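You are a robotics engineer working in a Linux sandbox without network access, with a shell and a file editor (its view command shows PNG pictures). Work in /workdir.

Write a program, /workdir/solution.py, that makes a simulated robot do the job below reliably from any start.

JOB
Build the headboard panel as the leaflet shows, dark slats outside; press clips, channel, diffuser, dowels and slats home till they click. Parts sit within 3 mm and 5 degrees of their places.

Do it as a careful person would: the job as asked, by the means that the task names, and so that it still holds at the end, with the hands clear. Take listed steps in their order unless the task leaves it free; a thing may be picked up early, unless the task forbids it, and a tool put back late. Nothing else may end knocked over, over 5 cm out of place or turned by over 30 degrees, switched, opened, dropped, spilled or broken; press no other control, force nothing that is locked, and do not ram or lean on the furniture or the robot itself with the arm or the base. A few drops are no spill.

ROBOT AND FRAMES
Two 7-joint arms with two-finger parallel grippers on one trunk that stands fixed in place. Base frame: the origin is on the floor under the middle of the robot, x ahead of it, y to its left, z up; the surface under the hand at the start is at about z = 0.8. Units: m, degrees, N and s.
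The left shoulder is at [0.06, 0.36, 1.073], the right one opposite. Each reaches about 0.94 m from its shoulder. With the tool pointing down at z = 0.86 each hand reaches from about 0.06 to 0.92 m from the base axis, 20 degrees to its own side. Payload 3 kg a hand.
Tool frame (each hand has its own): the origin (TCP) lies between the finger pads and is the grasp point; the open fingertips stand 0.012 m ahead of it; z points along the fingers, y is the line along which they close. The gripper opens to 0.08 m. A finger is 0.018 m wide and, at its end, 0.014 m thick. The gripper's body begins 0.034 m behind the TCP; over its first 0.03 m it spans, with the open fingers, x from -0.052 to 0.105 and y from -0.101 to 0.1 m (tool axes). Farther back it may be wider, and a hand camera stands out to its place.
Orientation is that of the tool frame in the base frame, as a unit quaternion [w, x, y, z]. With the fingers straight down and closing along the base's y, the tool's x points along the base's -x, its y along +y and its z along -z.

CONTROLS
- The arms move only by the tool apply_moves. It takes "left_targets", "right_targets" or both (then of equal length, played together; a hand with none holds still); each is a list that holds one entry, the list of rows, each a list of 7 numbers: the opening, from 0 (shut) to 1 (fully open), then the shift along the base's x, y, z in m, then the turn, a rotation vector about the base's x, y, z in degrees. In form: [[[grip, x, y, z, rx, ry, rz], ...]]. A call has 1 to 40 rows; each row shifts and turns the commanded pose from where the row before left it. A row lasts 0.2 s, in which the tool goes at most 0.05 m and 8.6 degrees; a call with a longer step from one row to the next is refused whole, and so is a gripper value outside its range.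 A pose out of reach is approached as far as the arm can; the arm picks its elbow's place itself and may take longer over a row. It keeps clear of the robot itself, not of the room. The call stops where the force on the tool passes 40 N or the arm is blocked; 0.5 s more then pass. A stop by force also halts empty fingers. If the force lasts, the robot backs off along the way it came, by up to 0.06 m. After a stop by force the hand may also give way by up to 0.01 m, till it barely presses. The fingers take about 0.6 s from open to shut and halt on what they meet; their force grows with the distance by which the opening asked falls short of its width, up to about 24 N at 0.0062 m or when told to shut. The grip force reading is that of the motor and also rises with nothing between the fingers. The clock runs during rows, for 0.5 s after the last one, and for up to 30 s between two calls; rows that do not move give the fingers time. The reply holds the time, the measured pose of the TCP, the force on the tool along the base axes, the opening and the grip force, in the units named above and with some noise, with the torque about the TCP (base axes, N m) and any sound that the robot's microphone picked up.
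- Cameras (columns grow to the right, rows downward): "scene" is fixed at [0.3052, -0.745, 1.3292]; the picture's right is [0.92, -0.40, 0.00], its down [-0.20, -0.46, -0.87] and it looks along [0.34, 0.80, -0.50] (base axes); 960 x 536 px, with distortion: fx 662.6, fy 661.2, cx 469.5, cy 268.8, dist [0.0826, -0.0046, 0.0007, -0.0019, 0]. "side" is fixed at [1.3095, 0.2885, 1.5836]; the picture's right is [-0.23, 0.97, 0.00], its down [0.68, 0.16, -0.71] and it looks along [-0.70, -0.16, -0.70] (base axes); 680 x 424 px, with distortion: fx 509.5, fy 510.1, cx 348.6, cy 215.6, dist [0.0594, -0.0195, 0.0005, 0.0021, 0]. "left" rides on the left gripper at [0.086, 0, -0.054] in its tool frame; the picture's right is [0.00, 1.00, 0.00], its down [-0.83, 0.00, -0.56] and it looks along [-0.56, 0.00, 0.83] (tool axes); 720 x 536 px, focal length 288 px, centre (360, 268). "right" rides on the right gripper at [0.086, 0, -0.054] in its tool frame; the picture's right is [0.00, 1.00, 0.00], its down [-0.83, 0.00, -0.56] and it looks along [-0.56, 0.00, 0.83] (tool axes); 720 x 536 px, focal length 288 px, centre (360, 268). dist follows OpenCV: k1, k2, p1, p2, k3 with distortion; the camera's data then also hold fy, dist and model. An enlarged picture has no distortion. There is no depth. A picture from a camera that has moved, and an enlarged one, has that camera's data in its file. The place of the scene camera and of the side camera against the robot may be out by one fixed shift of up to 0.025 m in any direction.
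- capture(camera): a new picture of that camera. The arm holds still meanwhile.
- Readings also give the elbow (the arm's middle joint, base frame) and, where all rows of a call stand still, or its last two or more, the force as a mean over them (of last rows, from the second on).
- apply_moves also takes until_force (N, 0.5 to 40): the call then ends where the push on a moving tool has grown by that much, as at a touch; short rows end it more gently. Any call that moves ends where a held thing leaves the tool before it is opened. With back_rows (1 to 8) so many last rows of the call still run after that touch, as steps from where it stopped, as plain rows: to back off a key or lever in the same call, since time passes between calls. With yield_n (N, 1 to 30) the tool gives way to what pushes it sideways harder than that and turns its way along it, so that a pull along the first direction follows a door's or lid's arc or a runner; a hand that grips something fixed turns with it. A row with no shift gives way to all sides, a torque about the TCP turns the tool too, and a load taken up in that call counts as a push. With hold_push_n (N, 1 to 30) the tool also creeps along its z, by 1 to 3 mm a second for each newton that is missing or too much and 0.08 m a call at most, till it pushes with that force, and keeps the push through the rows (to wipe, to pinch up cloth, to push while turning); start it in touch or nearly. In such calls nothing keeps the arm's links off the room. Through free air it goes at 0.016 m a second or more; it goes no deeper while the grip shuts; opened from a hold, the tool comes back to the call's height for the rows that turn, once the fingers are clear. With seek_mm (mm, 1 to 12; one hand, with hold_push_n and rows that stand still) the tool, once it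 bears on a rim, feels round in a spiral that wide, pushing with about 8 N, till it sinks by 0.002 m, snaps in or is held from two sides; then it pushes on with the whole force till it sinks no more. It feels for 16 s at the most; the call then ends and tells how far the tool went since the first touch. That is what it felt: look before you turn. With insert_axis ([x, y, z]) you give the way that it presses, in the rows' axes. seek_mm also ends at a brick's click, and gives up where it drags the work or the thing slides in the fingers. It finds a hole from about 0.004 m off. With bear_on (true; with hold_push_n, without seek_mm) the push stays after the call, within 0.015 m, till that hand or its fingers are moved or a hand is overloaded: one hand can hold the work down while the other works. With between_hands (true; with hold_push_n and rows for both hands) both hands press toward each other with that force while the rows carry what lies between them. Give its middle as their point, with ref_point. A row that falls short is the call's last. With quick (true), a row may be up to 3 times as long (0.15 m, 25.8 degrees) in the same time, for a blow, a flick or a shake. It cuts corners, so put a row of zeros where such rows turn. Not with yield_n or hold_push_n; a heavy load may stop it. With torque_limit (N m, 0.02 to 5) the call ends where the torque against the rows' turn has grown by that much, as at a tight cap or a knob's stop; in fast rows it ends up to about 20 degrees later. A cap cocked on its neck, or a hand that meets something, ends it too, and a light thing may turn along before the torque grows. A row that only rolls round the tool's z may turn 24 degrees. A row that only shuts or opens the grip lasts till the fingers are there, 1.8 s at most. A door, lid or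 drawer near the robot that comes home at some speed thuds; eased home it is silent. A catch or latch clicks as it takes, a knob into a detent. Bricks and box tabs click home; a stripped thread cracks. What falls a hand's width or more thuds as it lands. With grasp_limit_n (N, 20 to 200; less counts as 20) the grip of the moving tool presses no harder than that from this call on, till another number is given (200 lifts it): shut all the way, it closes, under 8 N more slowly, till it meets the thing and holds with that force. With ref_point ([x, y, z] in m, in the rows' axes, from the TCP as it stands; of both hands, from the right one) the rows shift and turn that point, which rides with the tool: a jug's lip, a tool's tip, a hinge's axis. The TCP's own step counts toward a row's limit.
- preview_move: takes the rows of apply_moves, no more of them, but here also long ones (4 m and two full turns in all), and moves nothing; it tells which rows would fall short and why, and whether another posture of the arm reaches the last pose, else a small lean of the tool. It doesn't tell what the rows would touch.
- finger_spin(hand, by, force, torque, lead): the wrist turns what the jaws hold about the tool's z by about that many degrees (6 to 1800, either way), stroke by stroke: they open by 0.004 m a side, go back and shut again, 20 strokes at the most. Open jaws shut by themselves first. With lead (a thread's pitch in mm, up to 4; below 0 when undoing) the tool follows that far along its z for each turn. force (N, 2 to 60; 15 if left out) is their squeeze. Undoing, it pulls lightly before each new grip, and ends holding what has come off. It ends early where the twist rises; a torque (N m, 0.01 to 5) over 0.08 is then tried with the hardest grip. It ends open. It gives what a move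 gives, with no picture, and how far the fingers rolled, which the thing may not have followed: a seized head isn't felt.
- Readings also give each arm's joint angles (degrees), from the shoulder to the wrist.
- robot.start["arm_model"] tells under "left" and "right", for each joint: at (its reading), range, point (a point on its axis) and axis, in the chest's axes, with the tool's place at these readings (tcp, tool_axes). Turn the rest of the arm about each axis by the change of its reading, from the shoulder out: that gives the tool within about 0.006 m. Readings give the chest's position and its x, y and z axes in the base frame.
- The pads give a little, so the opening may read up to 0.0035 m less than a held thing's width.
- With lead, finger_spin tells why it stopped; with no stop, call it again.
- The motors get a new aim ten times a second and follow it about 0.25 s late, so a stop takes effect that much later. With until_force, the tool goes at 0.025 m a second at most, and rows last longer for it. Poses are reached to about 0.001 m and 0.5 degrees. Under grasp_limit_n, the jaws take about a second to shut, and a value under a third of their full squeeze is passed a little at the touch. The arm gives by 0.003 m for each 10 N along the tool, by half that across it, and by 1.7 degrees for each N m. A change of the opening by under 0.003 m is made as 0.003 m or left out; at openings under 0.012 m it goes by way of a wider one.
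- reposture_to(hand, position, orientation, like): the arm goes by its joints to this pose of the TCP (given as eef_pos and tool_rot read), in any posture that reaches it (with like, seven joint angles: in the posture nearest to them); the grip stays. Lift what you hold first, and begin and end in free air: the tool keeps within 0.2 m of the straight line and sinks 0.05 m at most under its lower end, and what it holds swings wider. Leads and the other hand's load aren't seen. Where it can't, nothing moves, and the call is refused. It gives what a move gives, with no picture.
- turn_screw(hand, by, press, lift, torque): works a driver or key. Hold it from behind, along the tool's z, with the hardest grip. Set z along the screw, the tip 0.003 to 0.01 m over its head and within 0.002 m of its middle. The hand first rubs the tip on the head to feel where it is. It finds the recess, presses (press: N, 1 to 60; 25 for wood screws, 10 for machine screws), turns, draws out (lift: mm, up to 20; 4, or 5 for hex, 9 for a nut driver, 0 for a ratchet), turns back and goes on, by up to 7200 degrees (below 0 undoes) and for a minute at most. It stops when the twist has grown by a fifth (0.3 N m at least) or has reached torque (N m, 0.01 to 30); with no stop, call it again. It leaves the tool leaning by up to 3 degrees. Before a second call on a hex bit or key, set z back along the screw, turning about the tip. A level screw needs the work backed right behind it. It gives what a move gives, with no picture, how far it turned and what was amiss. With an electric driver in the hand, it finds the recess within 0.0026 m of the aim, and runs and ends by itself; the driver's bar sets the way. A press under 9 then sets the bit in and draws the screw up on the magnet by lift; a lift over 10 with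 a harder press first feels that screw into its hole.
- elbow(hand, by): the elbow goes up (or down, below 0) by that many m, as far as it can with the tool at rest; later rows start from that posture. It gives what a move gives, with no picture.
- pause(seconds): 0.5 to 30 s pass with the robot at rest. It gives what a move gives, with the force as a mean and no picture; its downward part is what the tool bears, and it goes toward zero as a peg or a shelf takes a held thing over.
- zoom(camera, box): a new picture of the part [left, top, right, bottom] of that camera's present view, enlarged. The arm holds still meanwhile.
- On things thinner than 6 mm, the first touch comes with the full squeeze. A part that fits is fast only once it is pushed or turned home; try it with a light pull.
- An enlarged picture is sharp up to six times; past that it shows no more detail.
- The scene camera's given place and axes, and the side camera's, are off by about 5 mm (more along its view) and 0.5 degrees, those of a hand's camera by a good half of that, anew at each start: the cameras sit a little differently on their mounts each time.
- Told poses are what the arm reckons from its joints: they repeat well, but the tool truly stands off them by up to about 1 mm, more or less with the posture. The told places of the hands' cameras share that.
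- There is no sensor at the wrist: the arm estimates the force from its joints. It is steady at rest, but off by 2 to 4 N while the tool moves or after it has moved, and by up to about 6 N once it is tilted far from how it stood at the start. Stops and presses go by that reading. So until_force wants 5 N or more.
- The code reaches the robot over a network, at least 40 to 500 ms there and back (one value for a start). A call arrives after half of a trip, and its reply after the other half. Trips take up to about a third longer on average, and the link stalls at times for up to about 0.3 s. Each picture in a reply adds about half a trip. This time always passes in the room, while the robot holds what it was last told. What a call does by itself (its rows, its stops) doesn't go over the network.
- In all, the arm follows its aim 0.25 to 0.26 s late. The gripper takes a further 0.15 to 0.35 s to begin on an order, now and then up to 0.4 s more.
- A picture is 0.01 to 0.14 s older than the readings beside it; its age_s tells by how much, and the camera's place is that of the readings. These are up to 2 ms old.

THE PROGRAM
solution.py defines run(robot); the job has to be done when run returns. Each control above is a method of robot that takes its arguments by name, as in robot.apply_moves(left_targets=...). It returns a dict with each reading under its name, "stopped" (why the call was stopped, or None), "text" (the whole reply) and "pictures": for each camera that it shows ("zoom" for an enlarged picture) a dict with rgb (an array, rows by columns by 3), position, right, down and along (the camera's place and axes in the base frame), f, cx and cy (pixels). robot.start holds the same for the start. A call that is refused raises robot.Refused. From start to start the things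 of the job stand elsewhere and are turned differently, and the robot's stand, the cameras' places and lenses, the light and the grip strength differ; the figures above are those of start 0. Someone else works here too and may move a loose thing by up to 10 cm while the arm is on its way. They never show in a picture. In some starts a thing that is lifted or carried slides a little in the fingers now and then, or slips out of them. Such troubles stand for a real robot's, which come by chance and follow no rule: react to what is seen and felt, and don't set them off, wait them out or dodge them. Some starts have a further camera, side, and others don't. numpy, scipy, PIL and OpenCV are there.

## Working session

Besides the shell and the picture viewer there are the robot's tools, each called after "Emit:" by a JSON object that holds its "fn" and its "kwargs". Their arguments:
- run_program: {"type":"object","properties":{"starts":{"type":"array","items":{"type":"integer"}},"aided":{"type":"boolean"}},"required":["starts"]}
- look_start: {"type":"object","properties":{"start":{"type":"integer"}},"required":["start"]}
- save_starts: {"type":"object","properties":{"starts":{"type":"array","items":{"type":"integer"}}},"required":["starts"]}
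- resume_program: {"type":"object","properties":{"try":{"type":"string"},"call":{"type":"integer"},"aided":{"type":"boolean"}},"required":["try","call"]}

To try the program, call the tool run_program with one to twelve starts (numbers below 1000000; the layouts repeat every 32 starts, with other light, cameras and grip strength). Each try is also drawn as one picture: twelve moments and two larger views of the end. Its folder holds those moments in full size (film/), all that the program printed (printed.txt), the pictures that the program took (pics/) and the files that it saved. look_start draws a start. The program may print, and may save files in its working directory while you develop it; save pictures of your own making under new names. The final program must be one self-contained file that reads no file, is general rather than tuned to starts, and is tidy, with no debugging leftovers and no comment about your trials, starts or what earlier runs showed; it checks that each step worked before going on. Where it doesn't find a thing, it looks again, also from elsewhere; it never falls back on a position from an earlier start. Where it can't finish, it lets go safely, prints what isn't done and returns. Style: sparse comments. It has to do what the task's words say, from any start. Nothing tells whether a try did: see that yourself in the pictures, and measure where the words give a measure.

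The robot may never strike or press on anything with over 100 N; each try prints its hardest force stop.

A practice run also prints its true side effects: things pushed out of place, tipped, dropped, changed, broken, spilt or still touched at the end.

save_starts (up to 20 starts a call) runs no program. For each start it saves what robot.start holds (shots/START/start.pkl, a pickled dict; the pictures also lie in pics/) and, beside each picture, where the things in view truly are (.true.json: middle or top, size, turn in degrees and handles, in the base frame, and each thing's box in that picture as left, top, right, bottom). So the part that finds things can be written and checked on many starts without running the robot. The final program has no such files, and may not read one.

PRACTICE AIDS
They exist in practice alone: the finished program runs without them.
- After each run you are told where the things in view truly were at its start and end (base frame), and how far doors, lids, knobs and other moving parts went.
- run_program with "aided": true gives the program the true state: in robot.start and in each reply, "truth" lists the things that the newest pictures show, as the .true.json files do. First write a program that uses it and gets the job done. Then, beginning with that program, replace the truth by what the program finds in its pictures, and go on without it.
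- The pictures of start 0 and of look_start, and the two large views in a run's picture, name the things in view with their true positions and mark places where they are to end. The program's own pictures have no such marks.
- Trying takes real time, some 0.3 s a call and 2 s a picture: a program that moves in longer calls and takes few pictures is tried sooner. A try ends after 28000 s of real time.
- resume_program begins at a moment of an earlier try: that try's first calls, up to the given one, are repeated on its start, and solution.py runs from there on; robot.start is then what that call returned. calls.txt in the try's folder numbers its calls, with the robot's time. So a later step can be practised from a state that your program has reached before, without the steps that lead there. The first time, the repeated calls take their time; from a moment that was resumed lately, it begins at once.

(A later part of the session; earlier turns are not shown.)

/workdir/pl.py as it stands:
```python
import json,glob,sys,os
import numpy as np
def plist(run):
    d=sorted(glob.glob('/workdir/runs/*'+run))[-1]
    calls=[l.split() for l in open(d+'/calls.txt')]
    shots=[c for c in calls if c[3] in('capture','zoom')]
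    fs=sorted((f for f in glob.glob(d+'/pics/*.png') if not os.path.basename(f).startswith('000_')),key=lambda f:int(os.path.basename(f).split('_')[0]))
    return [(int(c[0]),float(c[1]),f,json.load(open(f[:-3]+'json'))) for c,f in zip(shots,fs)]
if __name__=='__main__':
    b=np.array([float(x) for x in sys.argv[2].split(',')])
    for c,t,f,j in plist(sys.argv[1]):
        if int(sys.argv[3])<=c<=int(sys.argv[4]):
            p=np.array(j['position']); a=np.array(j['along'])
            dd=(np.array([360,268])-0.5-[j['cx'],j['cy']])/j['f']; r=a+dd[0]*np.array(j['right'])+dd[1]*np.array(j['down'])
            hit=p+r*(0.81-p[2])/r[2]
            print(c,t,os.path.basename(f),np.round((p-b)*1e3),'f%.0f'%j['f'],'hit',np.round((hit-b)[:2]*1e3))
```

Emit:
{"fn": "run_program", "kwargs": {"starts": [335,322,326,330,334,339,340,341,343,344]}}

```text
start 335: the program ran to its end; ended at 1698 s after 918 calls; force stops 0; side effects: none; picture: runs/046_start335/film.png
truly, at the start (base frame, m): oak edge rail middle [0.64, -0.295, 0.82], turned 0.0 degrees; oak edge rail middle [0.64, -0.35, 0.82], turned 0.0 degrees; yellow diode bar middle [0.675, -0.187, 0.813], turned -90.0 degrees; steel channel clip middle [0.503, -0.133, 0.817], turned -91.0 degrees; steel channel clip middle [0.51, -0.235, 0.817], turned 27.0 degrees; aluminium light channel middle [0.675, -0.135, 0.816], turned -90.0 degrees; opal diffuser middle [0.675, -0.239, 0.815], turned -90.0 degrees; slat dowel middle [0.512, 0.518, 0.805], turned 122.0 degrees; slat dowel middle [0.577, 0.513, 0.805], turned 153.0 degrees; slat dowel middle [0.493, 0.417, 0.814], turned 156.0 degrees; slat dowel middle [0.579, 0.462, 0.814], turned -20.0 degrees; slat dowel middle [0.536, 0.192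, 0.814], turned -91.0 degrees; slat dowel middle [0.472, 0.415, 0.805], turned -148.0 degrees; slat dowel middle [0.477, 0.191, 0.805], turned 172.0 degrees; slat dowel middle [0.499, 0.022, 0.814], turned -115.0 degrees; pale oak slat middle [0.744, 0.51, 0.809], turned 89.0 degrees
truly, at the end (base frame, m): oak edge rail middle [0.532, 0.05, 0.838], turned 91.0 degrees; oak edge rail middle [0.747, 0.052, 0.838], turned 90.0 degrees; yellow diode bar middle [0.64, 0.051, 0.837], turned -90.0 degrees; steel channel clip middle [0.585, 0.051, 0.835], turned -90.0 degrees; steel channel clip middle [0.695, 0.051, 0.835], turned 90.0 degrees; aluminium light channel middle [0.64, 0.051, 0.839], turned -90.0 degrees; opal diffuser middle [0.64, 0.051, 0.85], turned -90.0 degrees; slat dowel middle [0.58, -0.053, 0.83], turned -1.0 degrees; slat dowel middle [0.579, 0.103, 0.831], turned 2.0 degrees; slat dowel middle [0.7, -0.053, 0.83], turned -14.0 degrees; slat dowel middle [0.58, -0.001, 0.83], turned 15.0 degrees; slat dowel middle [0.7, 0.103, 0.831], turned 15.0 degrees; slat dowel middle [0.579, 0.155, 0.83], turned -1.0 degrees; slat dowel middle [0.7, -0.001, 0.83], turned -17.0 degrees; slat dowel middle [0.699, 0.155, 0.83], turned 15.0 degrees; pale oak slat middle [0.639, 0.103, 0.836], turned 90.0 degrees
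Setback: the clip is not where it was.
The panel is assembled.

start 322: the program ran to its end; ended at 1764 s after 861 calls; force stops 0; side effects: none; picture: runs/046_start322/film.png
truly, at the start (base frame, m): oak edge rail middle [0.54, -0.345, 0.82], turned 0.0 degrees; oak edge rail middle [0.488, -0.398, 0.82], turned 8.0 degrees; yellow diode bar middle [0.575, -0.237, 0.813], turned -90.0 degrees; steel channel clip middle [0.382, -0.331, 0.814], turned 133.0 degrees; steel channel clip middle [0.425, -0.26, 0.817], turned -90.0 degrees; aluminium light channel middle [0.575, -0.185, 0.816], turned -90.0 degrees; opal diffuser middle [0.575, -0.289, 0.815], turned -90.0 degrees; slat dowel middle [0.479, 0.292, 0.814], turned 46.0 degrees; slat dowel middle [0.517, 0.336, 0.814], turned -91.0 degrees; slat dowel middle [0.459, 0.345, 0.814], turned -95.0 degrees; slat dowel middle [0.393, 0.327, 0.814], turned -85.0 degrees; slat dowel middle [0.378, 0.364, 0.805], turned -168.0 degrees; slat dowel middle [0.425, 0.229, 0.824], turned -90.0 degrees; slat dowel middle [0.455, 0.165, 0.814], turned -17.0 degrees; slat dowel middle [0.368, 0.116, 0.805], turned 1.0 degrees; pale oak slat middle [0.667, 0.396, 0.818], turned 81.0 degrees
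truly, at the end (base frame, m): oak edge rail middle [0.649, -0.001, 0.838], turned 90.0 degrees; oak edge rail middle [0.433, 0.0, 0.838], turned 90.0 degrees; yellow diode bar middle [0.541, 0.001, 0.837], turned -90.0 degrees; steel channel clip middle [0.486, 0.0, 0.835], turned 90.0 degrees; steel channel clip middle [0.596, 0.0, 0.835], turned -90.0 degrees; aluminium light channel middle [0.541, 0.0, 0.839], turned -90.0 degrees; opal diffuser middle [0.541, 0.0, 0.85], turned -90.0 degrees; slat dowel middle [0.481, 0.052, 0.83], turned -15.0 degrees; slat dowel middle [0.481, -0.104, 0.83], turned 15.0 degrees; slat dowel middle [0.481, 0.104, 0.831], turned -16.0 degrees; slat dowel middle [0.481, -0.052, 0.831], turned 15.0 degrees; slat dowel middle [0.601, 0.052, 0.83], turned 16.0 degrees; slat dowel middle [0.601, -0.052, 0.831], turned -104.0 degrees; slat dowel middle [0.601, 0.104, 0.83], turned 15.0 degrees; slat dowel middle [0.601, -0.104, 0.83], turned 135.0 degrees; pale oak slat middle [0.541, 0.052, 0.836], turned 90.0 degrees
The panel is assembled.

start 326: the program ran to its end; ended at 1855 s after 967 calls; force stops 0; side effects: none; picture: runs/046_start326/film.png
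truly, at the start (base frame, m): oak edge rail middle [0.69, -0.345, 0.82], turned 0.0 degrees; oak edge rail middle [0.69, -0.4, 0.82], turned 0.0 degrees; yellow diode bar middle [0.725, -0.237, 0.813], turned -90.0 degrees; steel channel clip middle [0.528, -0.174, 0.811], turned 101.0 degrees; steel channel clip middle [0.598, -0.28, 0.817], turned 138.0 degrees; aluminium light channel middle [0.725, -0.185, 0.816], turned -90.0 degrees; opal diffuser middle [0.725, -0.289, 0.815], turned -90.0 degrees; slat dowel middle [0.793, 0.403, 0.814], turned 2.0 degrees; slat dowel middle [0.539, 0.443, 0.805], turned 117.0 degrees; slat dowel middle [0.571, 0.427, 0.814], turned -154.0 degrees; slat dowel middle [0.605, 0.351, 0.814], turned -113.0 degrees; slat dowel middle [0.548, 0.122, 0.814], turned 156.0 degrees; slat dowel middle [0.544, 0.076, 0.814], turned -124.0 degrees; slat dowel middle [0.611, 0.219, 0.814], turned 61.0 degrees; slat dowel middle [0.525, 0.333, 0.805], turned 5.0 degrees; pale oak slat middle [0.685, 0.528, 0.809], turned 149.0 degrees
truly, at the end (base frame, m): oak edge rail middle [0.584, 0.0, 0.838], turned 90.0 degrees; oak edge rail middle [0.799, 0.001, 0.838], turned 90.0 degrees; yellow diode bar middle [0.691, 0.001, 0.837], turned -90.0 degrees; steel channel clip middle [0.636, 0.0, 0.835], turned 90.0 degrees; steel channel clip middle [0.746, 0.0, 0.835], turned 90.0 degrees; aluminium light channel middle [0.691, 0.0, 0.839], turned -90.0 degrees; opal diffuser middle [0.691, 0.0, 0.85], turned -90.0 degrees; slat dowel middle [0.751, -0.104, 0.831], turned -16.0 degrees; slat dowel middle [0.631, -0.052, 0.83], turned 0.0 degrees; slat dowel middle [0.751, 0.104, 0.83], turned -46.0 degrees; slat dowel middle [0.631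, -0.104, 0.83], turned -15.0 degrees; slat dowel middle [0.631, 0.104, 0.83], turned -15.0 degrees; slat dowel middle [0.751, 0.052, 0.83], turned 15.0 degrees; slat dowel middle [0.751, -0.052, 0.831], turned 15.0 degrees; slat dowel middle [0.631, 0.052, 0.83], turned -18.0 degrees; pale oak slat middle [0.691, 0.052, 0.836], turned 90.0 degrees
Setback: the grip on the clip is not right.
Setback: the left arm was stopped: stopped in row 11 (left hand): the held thing left the tool; the commanded pose is now the measured one.
The panel is assembled.

start 330: the program ran to its end; ended at 2122 s after 977 calls; force stops 0; side effects: none; picture: runs/046_start330/film.png
truly, at the start (base frame, m): oak edge rail middle [0.54, -0.245, 0.82], turned 0.0 degrees; oak edge rail middle [0.54, -0.3, 0.82], turned 0.0 degrees; yellow diode bar middle [0.575, -0.137, 0.813], turned -90.0 degrees; steel channel clip middle [0.425, -0.104, 0.817], turned 114.0 degrees; steel channel clip middle [0.408, -0.153, 0.817], turned 65.0 degrees; aluminium light channel middle [0.575, -0.085, 0.816], turned -90.0 degrees; opal diffuser middle [0.602, -0.188, 0.815], turned 99.0 degrees; slat dowel middle [0.528, 0.601, 0.805], turned 43.0 degrees; slat dowel middle [0.493, 0.562, 0.805], turned 48.0 degrees; slat dowel middle [0.562, 0.552, 0.805], turned -110.0 degrees; slat dowel middle [0.371, 0.433, 0.805], turned -39.0 degrees; slat dowel middle [0.456, 0.317, 0.814], turned -56.0 degrees; slat dowel middle [0.394, 0.126, 0.814], turned -73.0 degrees; slat dowel middle [0.4, 0.332, 0.814], turned -39.0 degrees; slat dowel middle [0.379, -0.051, 0.809], turned 136.0 degrees; pale oak slat middle [0.646, 0.549, 0.817], turned 7.0 degrees
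truly, at the end (base frame, m): oak edge rail middle [0.433, 0.101, 0.838], turned 90.0 degrees; oak edge rail middle [0.648, 0.101, 0.838], turned 90.0 degrees; yellow diode bar middle [0.54, 0.1, 0.837], turned -90.0 degrees; steel channel clip middle [0.596, 0.1, 0.835], turned 90.0 degrees; steel channel clip middle [0.486, 0.101, 0.835], turned 90.0 degrees; aluminium light channel middle [0.541, 0.1, 0.839], turned -90.0 degrees; opal diffuser middle [0.541, 0.1, 0.85], turned 90.0 degrees; slat dowel middle [0.481, 0.152, 0.83], turned -10.0 degrees; slat dowel middle [0.481, -0.004, 0.83], turned -74.0 degrees; slat dowel middle [0.601, 0.048, 0.83], turned 113.0 degrees; slat dowel middle [0.601, -0.004, 0.83], turned 135.0 degrees; slat dowel middle [0.601, 0.152, 0.83], turned -16.0 degrees; slat dowel middle [0.481, 0.204, 0.83], turned 15.0 degrees; slat dowel middle [0.601, 0.204, 0.83], turned 15.0 degrees; slat dowel middle [0.481, 0.049, 0.83], turned 104.0 degrees; pale oak slat middle [0.541, 0.048, 0.836], turned 90.0 degrees
Setback: the right arm was stopped: stopped (right hand): the held thing left the tool; the commanded pose is now the measured one.
Setback: the left arm was stopped: stopped in row 13 (left hand): the held thing left the tool; the commanded pose is now the measured one.
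The panel is assembled.

start 334: the program ran to its end; ended at 1978 s after 925 calls; force stops 0; side effects: none; picture: runs/046_start334/film.png
truly, at the start (base frame, m): oak edge rail middle [0.64, -0.395, 0.82], turned 0.0 degrees; oak edge rail middle [0.64, -0.45, 0.82], turned 0.0 degrees; yellow diode bar middle [0.675, -0.287, 0.813], turned -90.0 degrees; steel channel clip middle [0.506, -0.263, 0.817], turned 120.0 degrees; steel channel clip middle [0.503, -0.341, 0.817], turned 39.0 degrees; aluminium light channel middle [0.675, -0.235, 0.816], turned -90.0 degrees; opal diffuser middle [0.675, -0.339, 0.815], turned -90.0 degrees; slat dowel middle [0.601, 0.428, 0.805], turned -38.0 degrees; slat dowel middle [0.733, 0.417, 0.805], turned -134.0 degrees; slat dowel middle [0.484, 0.386, 0.805], turned 108.0 degrees; slat dowel middle [0.722, 0.302, 0.814], turned -86.0 degrees; slat dowel middle [0.55, 0.2, 0.814], turned 23.0 degrees; slat dowel middle [0.502, 0.053, 0.814], turned 15.0 degrees; slat dowel middle [0.48, 0.045, 0.805], turned -178.0 degrees; slat dowel middle [0.559, 0.101, 0.814], turned -87.0 degrees; pale oak slat middle [0.675, 0.335, 0.818], turned -90.0 degrees
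truly, at the end (base frame, m): oak edge rail middle [0.748, -0.05, 0.838], turned 90.0 degrees; oak edge rail middle [0.533, -0.049, 0.838], turned 90.0 degrees; yellow diode bar middle [0.641, -0.05, 0.837], turned -90.0 degrees; steel channel clip middle [0.696, -0.05, 0.835], turned 90.0 degrees; steel channel clip middle [0.586, -0.05, 0.835], turned 90.0 degrees; aluminium light channel middle [0.641, -0.05, 0.839], turned -90.0 degrees; opal diffuser middle [0.641, -0.05, 0.85], turned -90.0 degrees; slat dowel middle [0.581, -0.154, 0.83], turned -4.0 degrees; slat dowel middle [0.581, -0.102, 0.83], turned 1.0 degrees; slat dowel middle [0.701, -0.154, 0.831], turned -46.0 degrees; slat dowel middle [0.581, 0.054, 0.83], turned 15.0 degrees; slat dowel middle [0.701, 0.054, 0.83], turned -14.0 degrees; slat dowel middle [0.701, -0.102, 0.83], turned 1.0 degrees; slat dowel middle [0.701, 0.002, 0.831], turned -46.0 degrees; slat dowel middle [0.581, 0.002, 0.83], turned -15.0 degrees; pale oak slat middle [0.641, -0.102, 0.836], turned -90.0 degrees
The panel is assembled.

start 339: the program ran to its end; ended at 2248 s after 1175 calls; force stops 0; side effects: none; picture: runs/046_start339/film.png
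truly, at the start (base frame, m): oak edge rail middle [0.69, -0.295, 0.82], turned 0.0 degrees; oak edge rail middle [0.69, -0.35, 0.82], turned 0.0 degrees; yellow diode bar middle [0.725, -0.187, 0.813], turned -90.0 degrees; steel channel clip middle [0.586, -0.131, 0.817], turned -70.0 degrees; steel channel clip middle [0.531, -0.214, 0.813], turned -125.0 degrees; aluminium light channel middle [0.759, -0.132, 0.816], turned 97.0 degrees; opal diffuser middle [0.725, -0.239, 0.815], turned -90.0 degrees; slat dowel middle [0.821, 0.545, 0.805], turned -142.0 degrees; slat dowel middle [0.535, 0.355, 0.812], turned -168.0 degrees; slat dowel middle [0.671, 0.522, 0.805], turned -114.0 degrees; slat dowel middle [0.694, 0.477, 0.814], turned 60.0 degrees; slat dowel middle [0.553, 0.278, 0.814], turned -23.0 degrees; slat dowel middle [0.594, 0.21, 0.814], turned -1.0 degrees; slat dowel middle [0.606, 0.27, 0.814], turned -71.0 degrees; slat dowel middle [0.544, 0.24, 0.814], turned -54.0 degrees; pale oak slat middle [0.725, 0.435, 0.818], turned -90.0 degrees
truly, at the end (base frame, m): oak edge rail middle [0.799, 0.051, 0.838], turned 90.0 degrees; oak edge rail middle [0.584, 0.051, 0.838], turned 90.0 degrees; yellow diode bar middle [0.69, 0.05, 0.837], turned -90.0 degrees; steel channel clip middle [0.636, 0.05, 0.835], turned -90.0 degrees; steel channel clip middle [0.746, 0.05, 0.835], turned -90.0 degrees; aluminium light channel middle [0.691, 0.05, 0.839], turned 90.0 degrees; opal diffuser middle [0.691, 0.05, 0.85], turned -90.0 degrees; slat dowel middle [0.631, -0.002, 0.83], turned -46.0 degrees; slat dowel middle [0.631, 0.102, 0.831], turned 45.0 degrees; slat dowel middle [0.751, -0.054, 0.831], turned 1.0 degrees; slat dowel middle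 [0.631, -0.054, 0.83], turned -16.0 degrees; slat dowel middle [0.751, -0.002, 0.83], turned -30.0 degrees; slat dowel middle [0.751, 0.102, 0.83], turned 73.0 degrees; slat dowel middle [0.631, 0.154, 0.83], turned -15.0 degrees; slat dowel middle [0.751, 0.154, 0.83], turned 14.0 degrees; pale oak slat middle [0.691, -0.002, 0.836], turned -90.0 degrees
Setback: the left arm was stopped: stopped in row 3 (left hand): the held thing left the tool; the commanded pose is now the measured one.
Setback: the right arm was stopped: stopped in row 4 (right hand): the held thing left the tool; the commanded pose is now the measured one.
Setback: the right arm was stopped: stopped in row 4 (right hand): the held thing left the tool; the commanded pose is now the measured one.
Setback: something is in the way of the fingers at the dowel.
The panel is assembled.

start 340: the program ran to its end; ended at 1881 s after 966 calls; force stops 0; side effects: none; picture: runs/046_start340/film.png
truly, at the start (base frame, m): oak edge rail middle [0.64, -0.295, 0.82], turned 0.0 degrees; oak edge rail middle [0.64, -0.35, 0.82], turned 0.0 degrees; yellow diode bar middle [0.675, -0.187, 0.813], turned -90.0 degrees; steel channel clip middle [0.519, -0.113, 0.817], turned 76.0 degrees; steel channel clip middle [0.517, -0.188, 0.817], turned 124.0 degrees; aluminium light channel middle [0.675, -0.135, 0.816], turned -90.0 degrees; opal diffuser middle [0.675, -0.239, 0.815], turned -90.0 degrees; slat dowel middle [0.593, 0.502, 0.805], turned -106.0 degrees; slat dowel middle [0.647, 0.474, 0.814], turned 28.0 degrees; slat dowel middle [0.685, 0.522, 0.805], turned 148.0 degrees; slat dowel middle [0.525, 0.347, 0.824], turned -90.0 degrees; slat dowel middle [0.476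, 0.25, 0.805], turned -179.0 degrees; slat dowel middle [0.553, 0.227, 0.814], turned 36.0 degrees; slat dowel middle [0.478, 0.338, 0.805], turned -154.0 degrees; slat dowel middle [0.499, 0.016, 0.814], turned 113.0 degrees; pale oak slat middle [0.675, 0.435, 0.818], turned -90.0 degrees
truly, at the end (base frame, m): oak edge rail middle [0.533, 0.051, 0.838], turned 90.0 degrees; oak edge rail middle [0.749, 0.05, 0.838], turned 90.0 degrees; yellow diode bar middle [0.641, 0.051, 0.837], turned -90.0 degrees; steel channel clip middle [0.586, 0.051, 0.835], turned 90.0 degrees; steel channel clip middle [0.696, 0.051, 0.835], turned 90.0 degrees; aluminium light channel middle [0.641, 0.051, 0.839], turned -90.0 degrees; opal diffuser middle [0.641, 0.051, 0.85], turned -90.0 degrees; slat dowel middle [0.581, 0.103, 0.831], turned -13.0 degrees; slat dowel middle [0.581, -0.001, 0.831], turned -15.0 degrees; slat dowel middle [0.581, -0.053, 0.83], turned 10.0 degrees; slat dowel middle [0.701, -0.001, 0.83], turned -78.0 degrees; slat dowel middle [0.581, 0.155, 0.831], turned -74.0 degrees; slat dowel middle [0.701, 0.103, 0.83], turned -73.0 degrees; slat dowel middle [0.701, -0.053, 0.831], turned 15.0 degrees; slat dowel middle [0.701, 0.155, 0.83], turned -15.0 degrees; pale oak slat middle [0.641, -0.001, 0.836], turned -90.0 degrees
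Setback: the right arm was stopped: stopped in row 1 (right hand): the held thing left the tool; the commanded pose is now the measured one.
The panel is assembled.

start 341: the program ran to its end; ended at 2369 s after 1071 calls; force stops 1, the hardest at 41 N; side effects: none; picture: runs/046_start341/film.png
truly, at the start (base frame, m): oak edge rail middle [0.54, -0.395, 0.82], turned 0.0 degrees; oak edge rail middle [0.54, -0.45, 0.82], turned 0.0 degrees; yellow diode bar middle [0.575, -0.287, 0.813], turned -90.0 degrees; steel channel clip middle [0.437, -0.249, 0.817], turned -171.0 degrees; steel channel clip middle [0.384, -0.313, 0.814], turned -8.0 degrees; aluminium light channel middle [0.575, -0.235, 0.816], turned -90.0 degrees; opal diffuser middle [0.575, -0.339, 0.815], turned -90.0 degrees; slat dowel middle [0.491, 0.322, 0.814], turned -63.0 degrees; slat dowel middle [0.388, 0.392, 0.805], turned 138.0 degrees; slat dowel middle [0.491, 0.425, 0.805], turned -17.0 degrees; slat dowel middle [0.619, 0.432, 0.805], turned -57.0 degrees; slat dowel middle [0.399, -0.087, 0.814], turned 50.0 degrees; slat dowel middle [0.461, 0.17, 0.814], turned -81.0 degrees; slat dowel middle [0.376, -0.009, 0.805], turned 155.0 degrees; slat dowel middle [0.398, 0.208, 0.814], turned 35.0 degrees; pale oak slat middle [0.661, 0.336, 0.818], turned 97.0 degrees
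truly, at the end (base frame, m): oak edge rail middle [0.433, -0.049, 0.838], turned 90.0 degrees; oak edge rail middle [0.649, -0.049, 0.838], turned 90.0 degrees; yellow diode bar middle [0.541, -0.049, 0.837], turned -90.0 degrees; steel channel clip middle [0.596, -0.05, 0.835], turned -90.0 degrees; steel channel clip middle [0.486, -0.05, 0.835], turned 90.0 degrees; aluminium light channel middle [0.541, -0.05, 0.839], turned -90.0 degrees; opal diffuser middle [0.541, -0.05, 0.85], turned -90.0 degrees; slat dowel middle [0.481, -0.154, 0.83], turned 14.0 degrees; slat dowel middle [0.601, -0.102, 0.83], turned -42.0 degrees; slat dowel middle [0.481, 0.002, 0.83], turned -2.0 degrees; slat dowel middle [0.481, -0.102, 0.83], turned -2.0 degrees; slat dowel middle [0.602, -0.154, 0.831], turned -16.0 degrees; slat dowel middle [0.481, 0.054, 0.83], turned 12.0 degrees; slat dowel middle [0.601, 0.054, 0.83], turned 16.0 degrees; slat dowel middle [0.601, 0.002, 0.83], turned -12.0 degrees; pale oak slat middle [0.541, -0.102, 0.836], turned 90.0 degrees
Setback: the grip on the clip is not right.
Setback: the grip on the clip is not right.
Setback: the grip on the clip is not right.
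The panel is assembled.

start 343: the program ran to its end; ended at 2205 s after 971 calls; force stops 0; side effects: none; picture: runs/046_start343/film.png
truly, at the start (base frame, m): oak edge rail middle [0.64, -0.345, 0.82], turned 0.0 degrees; oak edge rail middle [0.596, -0.452, 0.811], turned -1.0 degrees; yellow diode bar middle [0.671, -0.221, 0.813], turned -91.0 degrees; steel channel clip middle [0.571, -0.151, 0.817], turned -33.0 degrees; steel channel clip middle [0.515, -0.228, 0.817], turned -14.0 degrees; aluminium light channel middle [0.675, -0.185, 0.816], turned -90.0 degrees; opal diffuser middle [0.669, -0.275, 0.815], turned -85.0 degrees; slat dowel middle [0.535, 0.476, 0.805], turned 114.0 degrees; slat dowel middle [0.585, 0.453, 0.805], turned -83.0 degrees; slat dowel middle [0.506, 0.357, 0.814], turned 6.0 degrees; slat dowel middle [0.499, 0.3, 0.814], turned -32.0 degrees; slat dowel middle [0.497, 0.227, 0.814], turned -121.0 degrees; slat dowel middle [0.568, 0.153, 0.814], turned -6.0 degrees; slat dowel middle [0.475, 0.155, 0.805], turned -43.0 degrees; slat dowel middle [0.56, 0.188, 0.814], turned -70.0 degrees; pale oak slat middle [0.741, 0.44, 0.817], turned -69.0 degrees
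truly, at the end (base frame, m): oak edge rail middle [0.749, 0.0, 0.838], turned 90.0 degrees; oak edge rail middle [0.534, -0.001, 0.838], turned 90.0 degrees; yellow diode bar middle [0.641, 0.0, 0.837], turned -90.0 degrees; steel channel clip middle [0.586, 0.0, 0.835], turned -90.0 degrees; steel channel clip middle [0.696, 0.0, 0.835], turned -90.0 degrees; aluminium light channel middle [0.641, 0.0, 0.839], turned -90.0 degrees; opal diffuser middle [0.641, 0.0, 0.85], turned -90.0 degrees; slat dowel middle [0.581, -0.104, 0.83], turned -2.0 degrees; slat dowel middle [0.581, 0.104, 0.83], turned -76.0 degrees; slat dowel middle [0.701, -0.052, 0.83], turned -13.0 degrees; slat dowel middle [0.701, 0.104, 0.83], turned -12.0 degrees; slat dowel middle [0.581, 0.052, 0.83], turned 15.0 degrees; slat dowel middle [0.581, -0.052, 0.83], turned -16.0 degrees; slat dowel middle [0.701, 0.052, 0.83], turned -26.0 degrees; slat dowel middle [0.701, -0.104, 0.83], turned 31.0 degrees; pale oak slat middle [0.641, -0.052, 0.836], turned -90.0 degrees
The panel is assembled.

start 344: the program ran to its end; ended at 2001 s after 1063 calls; force stops 0; side effects: none; picture: runs/046_start344/film.png
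truly, at the start (base frame, m): oak edge rail middle [0.538, -0.285, 0.82], turned 177.0 degrees; oak edge rail middle [0.59, -0.35, 0.82], turned 0.0 degrees; yellow diode bar middle [0.637, -0.184, 0.813], turned 101.0 degrees; steel channel clip middle [0.431, -0.127, 0.813], turned 33.0 degrees; steel channel clip middle [0.423, -0.201, 0.808], turned -78.0 degrees; aluminium light channel middle [0.625, -0.135, 0.816], turned -90.0 degrees; opal diffuser middle [0.625, -0.239, 0.815], turned -90.0 degrees; slat dowel middle [0.555, 0.476, 0.814], turned -15.0 degrees; slat dowel middle [0.712, 0.478, 0.814], turned -8.0 degrees; slat dowel middle [0.623, 0.487, 0.805], turned 100.0 degrees; slat dowel middle [0.502, 0.476, 0.814], turned -133.0 degrees; slat dowel middle [0.443, 0.083, 0.814], turned 44.0 degrees; slat dowel middle [0.511, 0.204, 0.814], turned -112.0 degrees; slat dowel middle [0.43, 0.125, 0.805], turned 175.0 degrees; slat dowel middle [0.447, 0.275, 0.814], turned 131.0 degrees; pale oak slat middle [0.625, 0.435, 0.818], turned -90.0 degrees
truly, at the end (base frame, m): oak edge rail middle [0.699, 0.05, 0.838], turned -90.0 degrees; oak edge rail middle [0.483, 0.05, 0.838], turned 90.0 degrees; yellow diode bar middle [0.591, 0.05, 0.837], turned 90.0 degrees; steel channel clip middle [0.646, 0.05, 0.835], turned 90.0 degrees; steel channel clip middle [0.536, 0.05, 0.835], turned -90.0 degrees; aluminium light channel middle [0.591, 0.05, 0.839], turned -90.0 degrees; opal diffuser middle [0.591, 0.05, 0.85], turned -90.0 degrees; slat dowel middle [0.531, 0.102, 0.831], turned -15.0 degrees; slat dowel middle [0.531, -0.054, 0.831], turned 15.0 degrees; slat dowel middle [0.651, 0.154, 0.83], turned -45.0 degrees; slat dowel middle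 [0.651, -0.054, 0.83], turned 15.0 degrees; slat dowel middle [0.531, 0.154, 0.83], turned -14.0 degrees; slat dowel middle [0.651, -0.002, 0.83], turned -15.0 degrees; slat dowel middle [0.651, 0.102, 0.83], turned -47.0 degrees; slat dowel middle [0.531, -0.002, 0.83], turned -14.0 degrees; pale oak slat middle [0.591, -0.002, 0.836], turned -90.0 degrees
Setback: the left arm was stopped: stopped in row 6 (left hand): the held thing left the tool; the commanded pose is now the measured one.
The panel is assembled.
```

```bash
cd /workdir && cmp solution.py final_d.py && echo same && cat lastpic.py && python3 lastpic.py 046 335 322 326 330 334 339 340 341 343 344; ls -la m.png
```

```text
same
import sys,cv2,numpy as np
from PIL import Image
from pl import plist
ims=[]
for s in sys.argv[2:]:
    c,t,f,j=plist('%s_start%s'%(sys.argv[1],s))[-1]
    im=cv2.resize(np.array(Image.open(f).convert('RGB')),(500,372),interpolation=cv2.INTER_AREA)
    cv2.putText(im,s,(5,18),0,.6,(255,255,0),2); ims.append(im)
while len(ims)%3: ims.append(ims[0]*0)
Image.fromarray(np.vstack([np.hstack(ims[i:i+3]) for i in range(0,len(ims),3)])).save('m.png')
-rw-r--r-- 1 agent agent 2249198 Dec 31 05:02 m.png
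```

View /workdir/m.png

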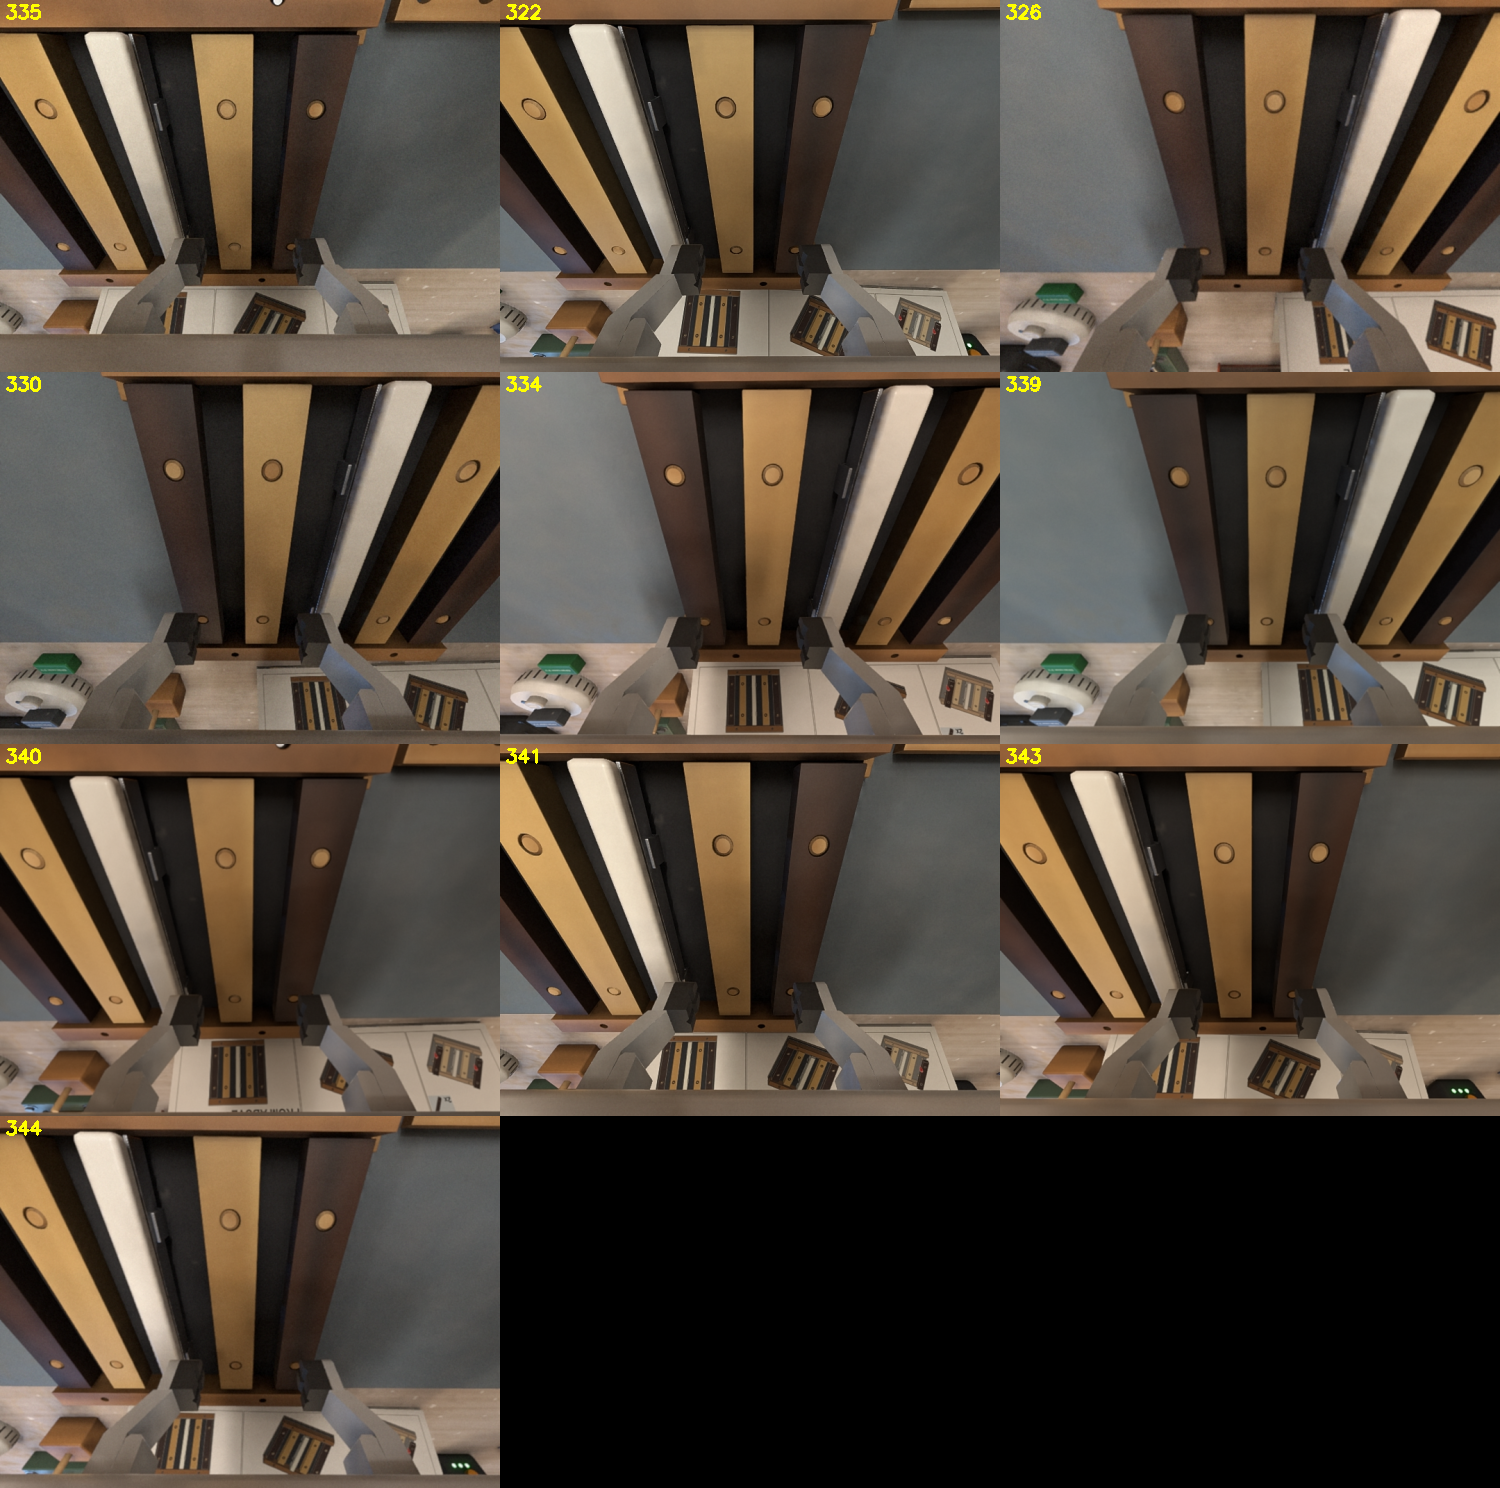

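```bash
cd /workdir; grep -nE 'open\(|pickle|truth|DEV|imwrite|\.save\(' solution.py | head; cmp solution.py runs/046_start335/solution.py && echo "tested file"; grep -n -i -E 'force|stopped' runs/046_start341/calls.txt | grep -v until_force | head -5
```

```text
tested file
```

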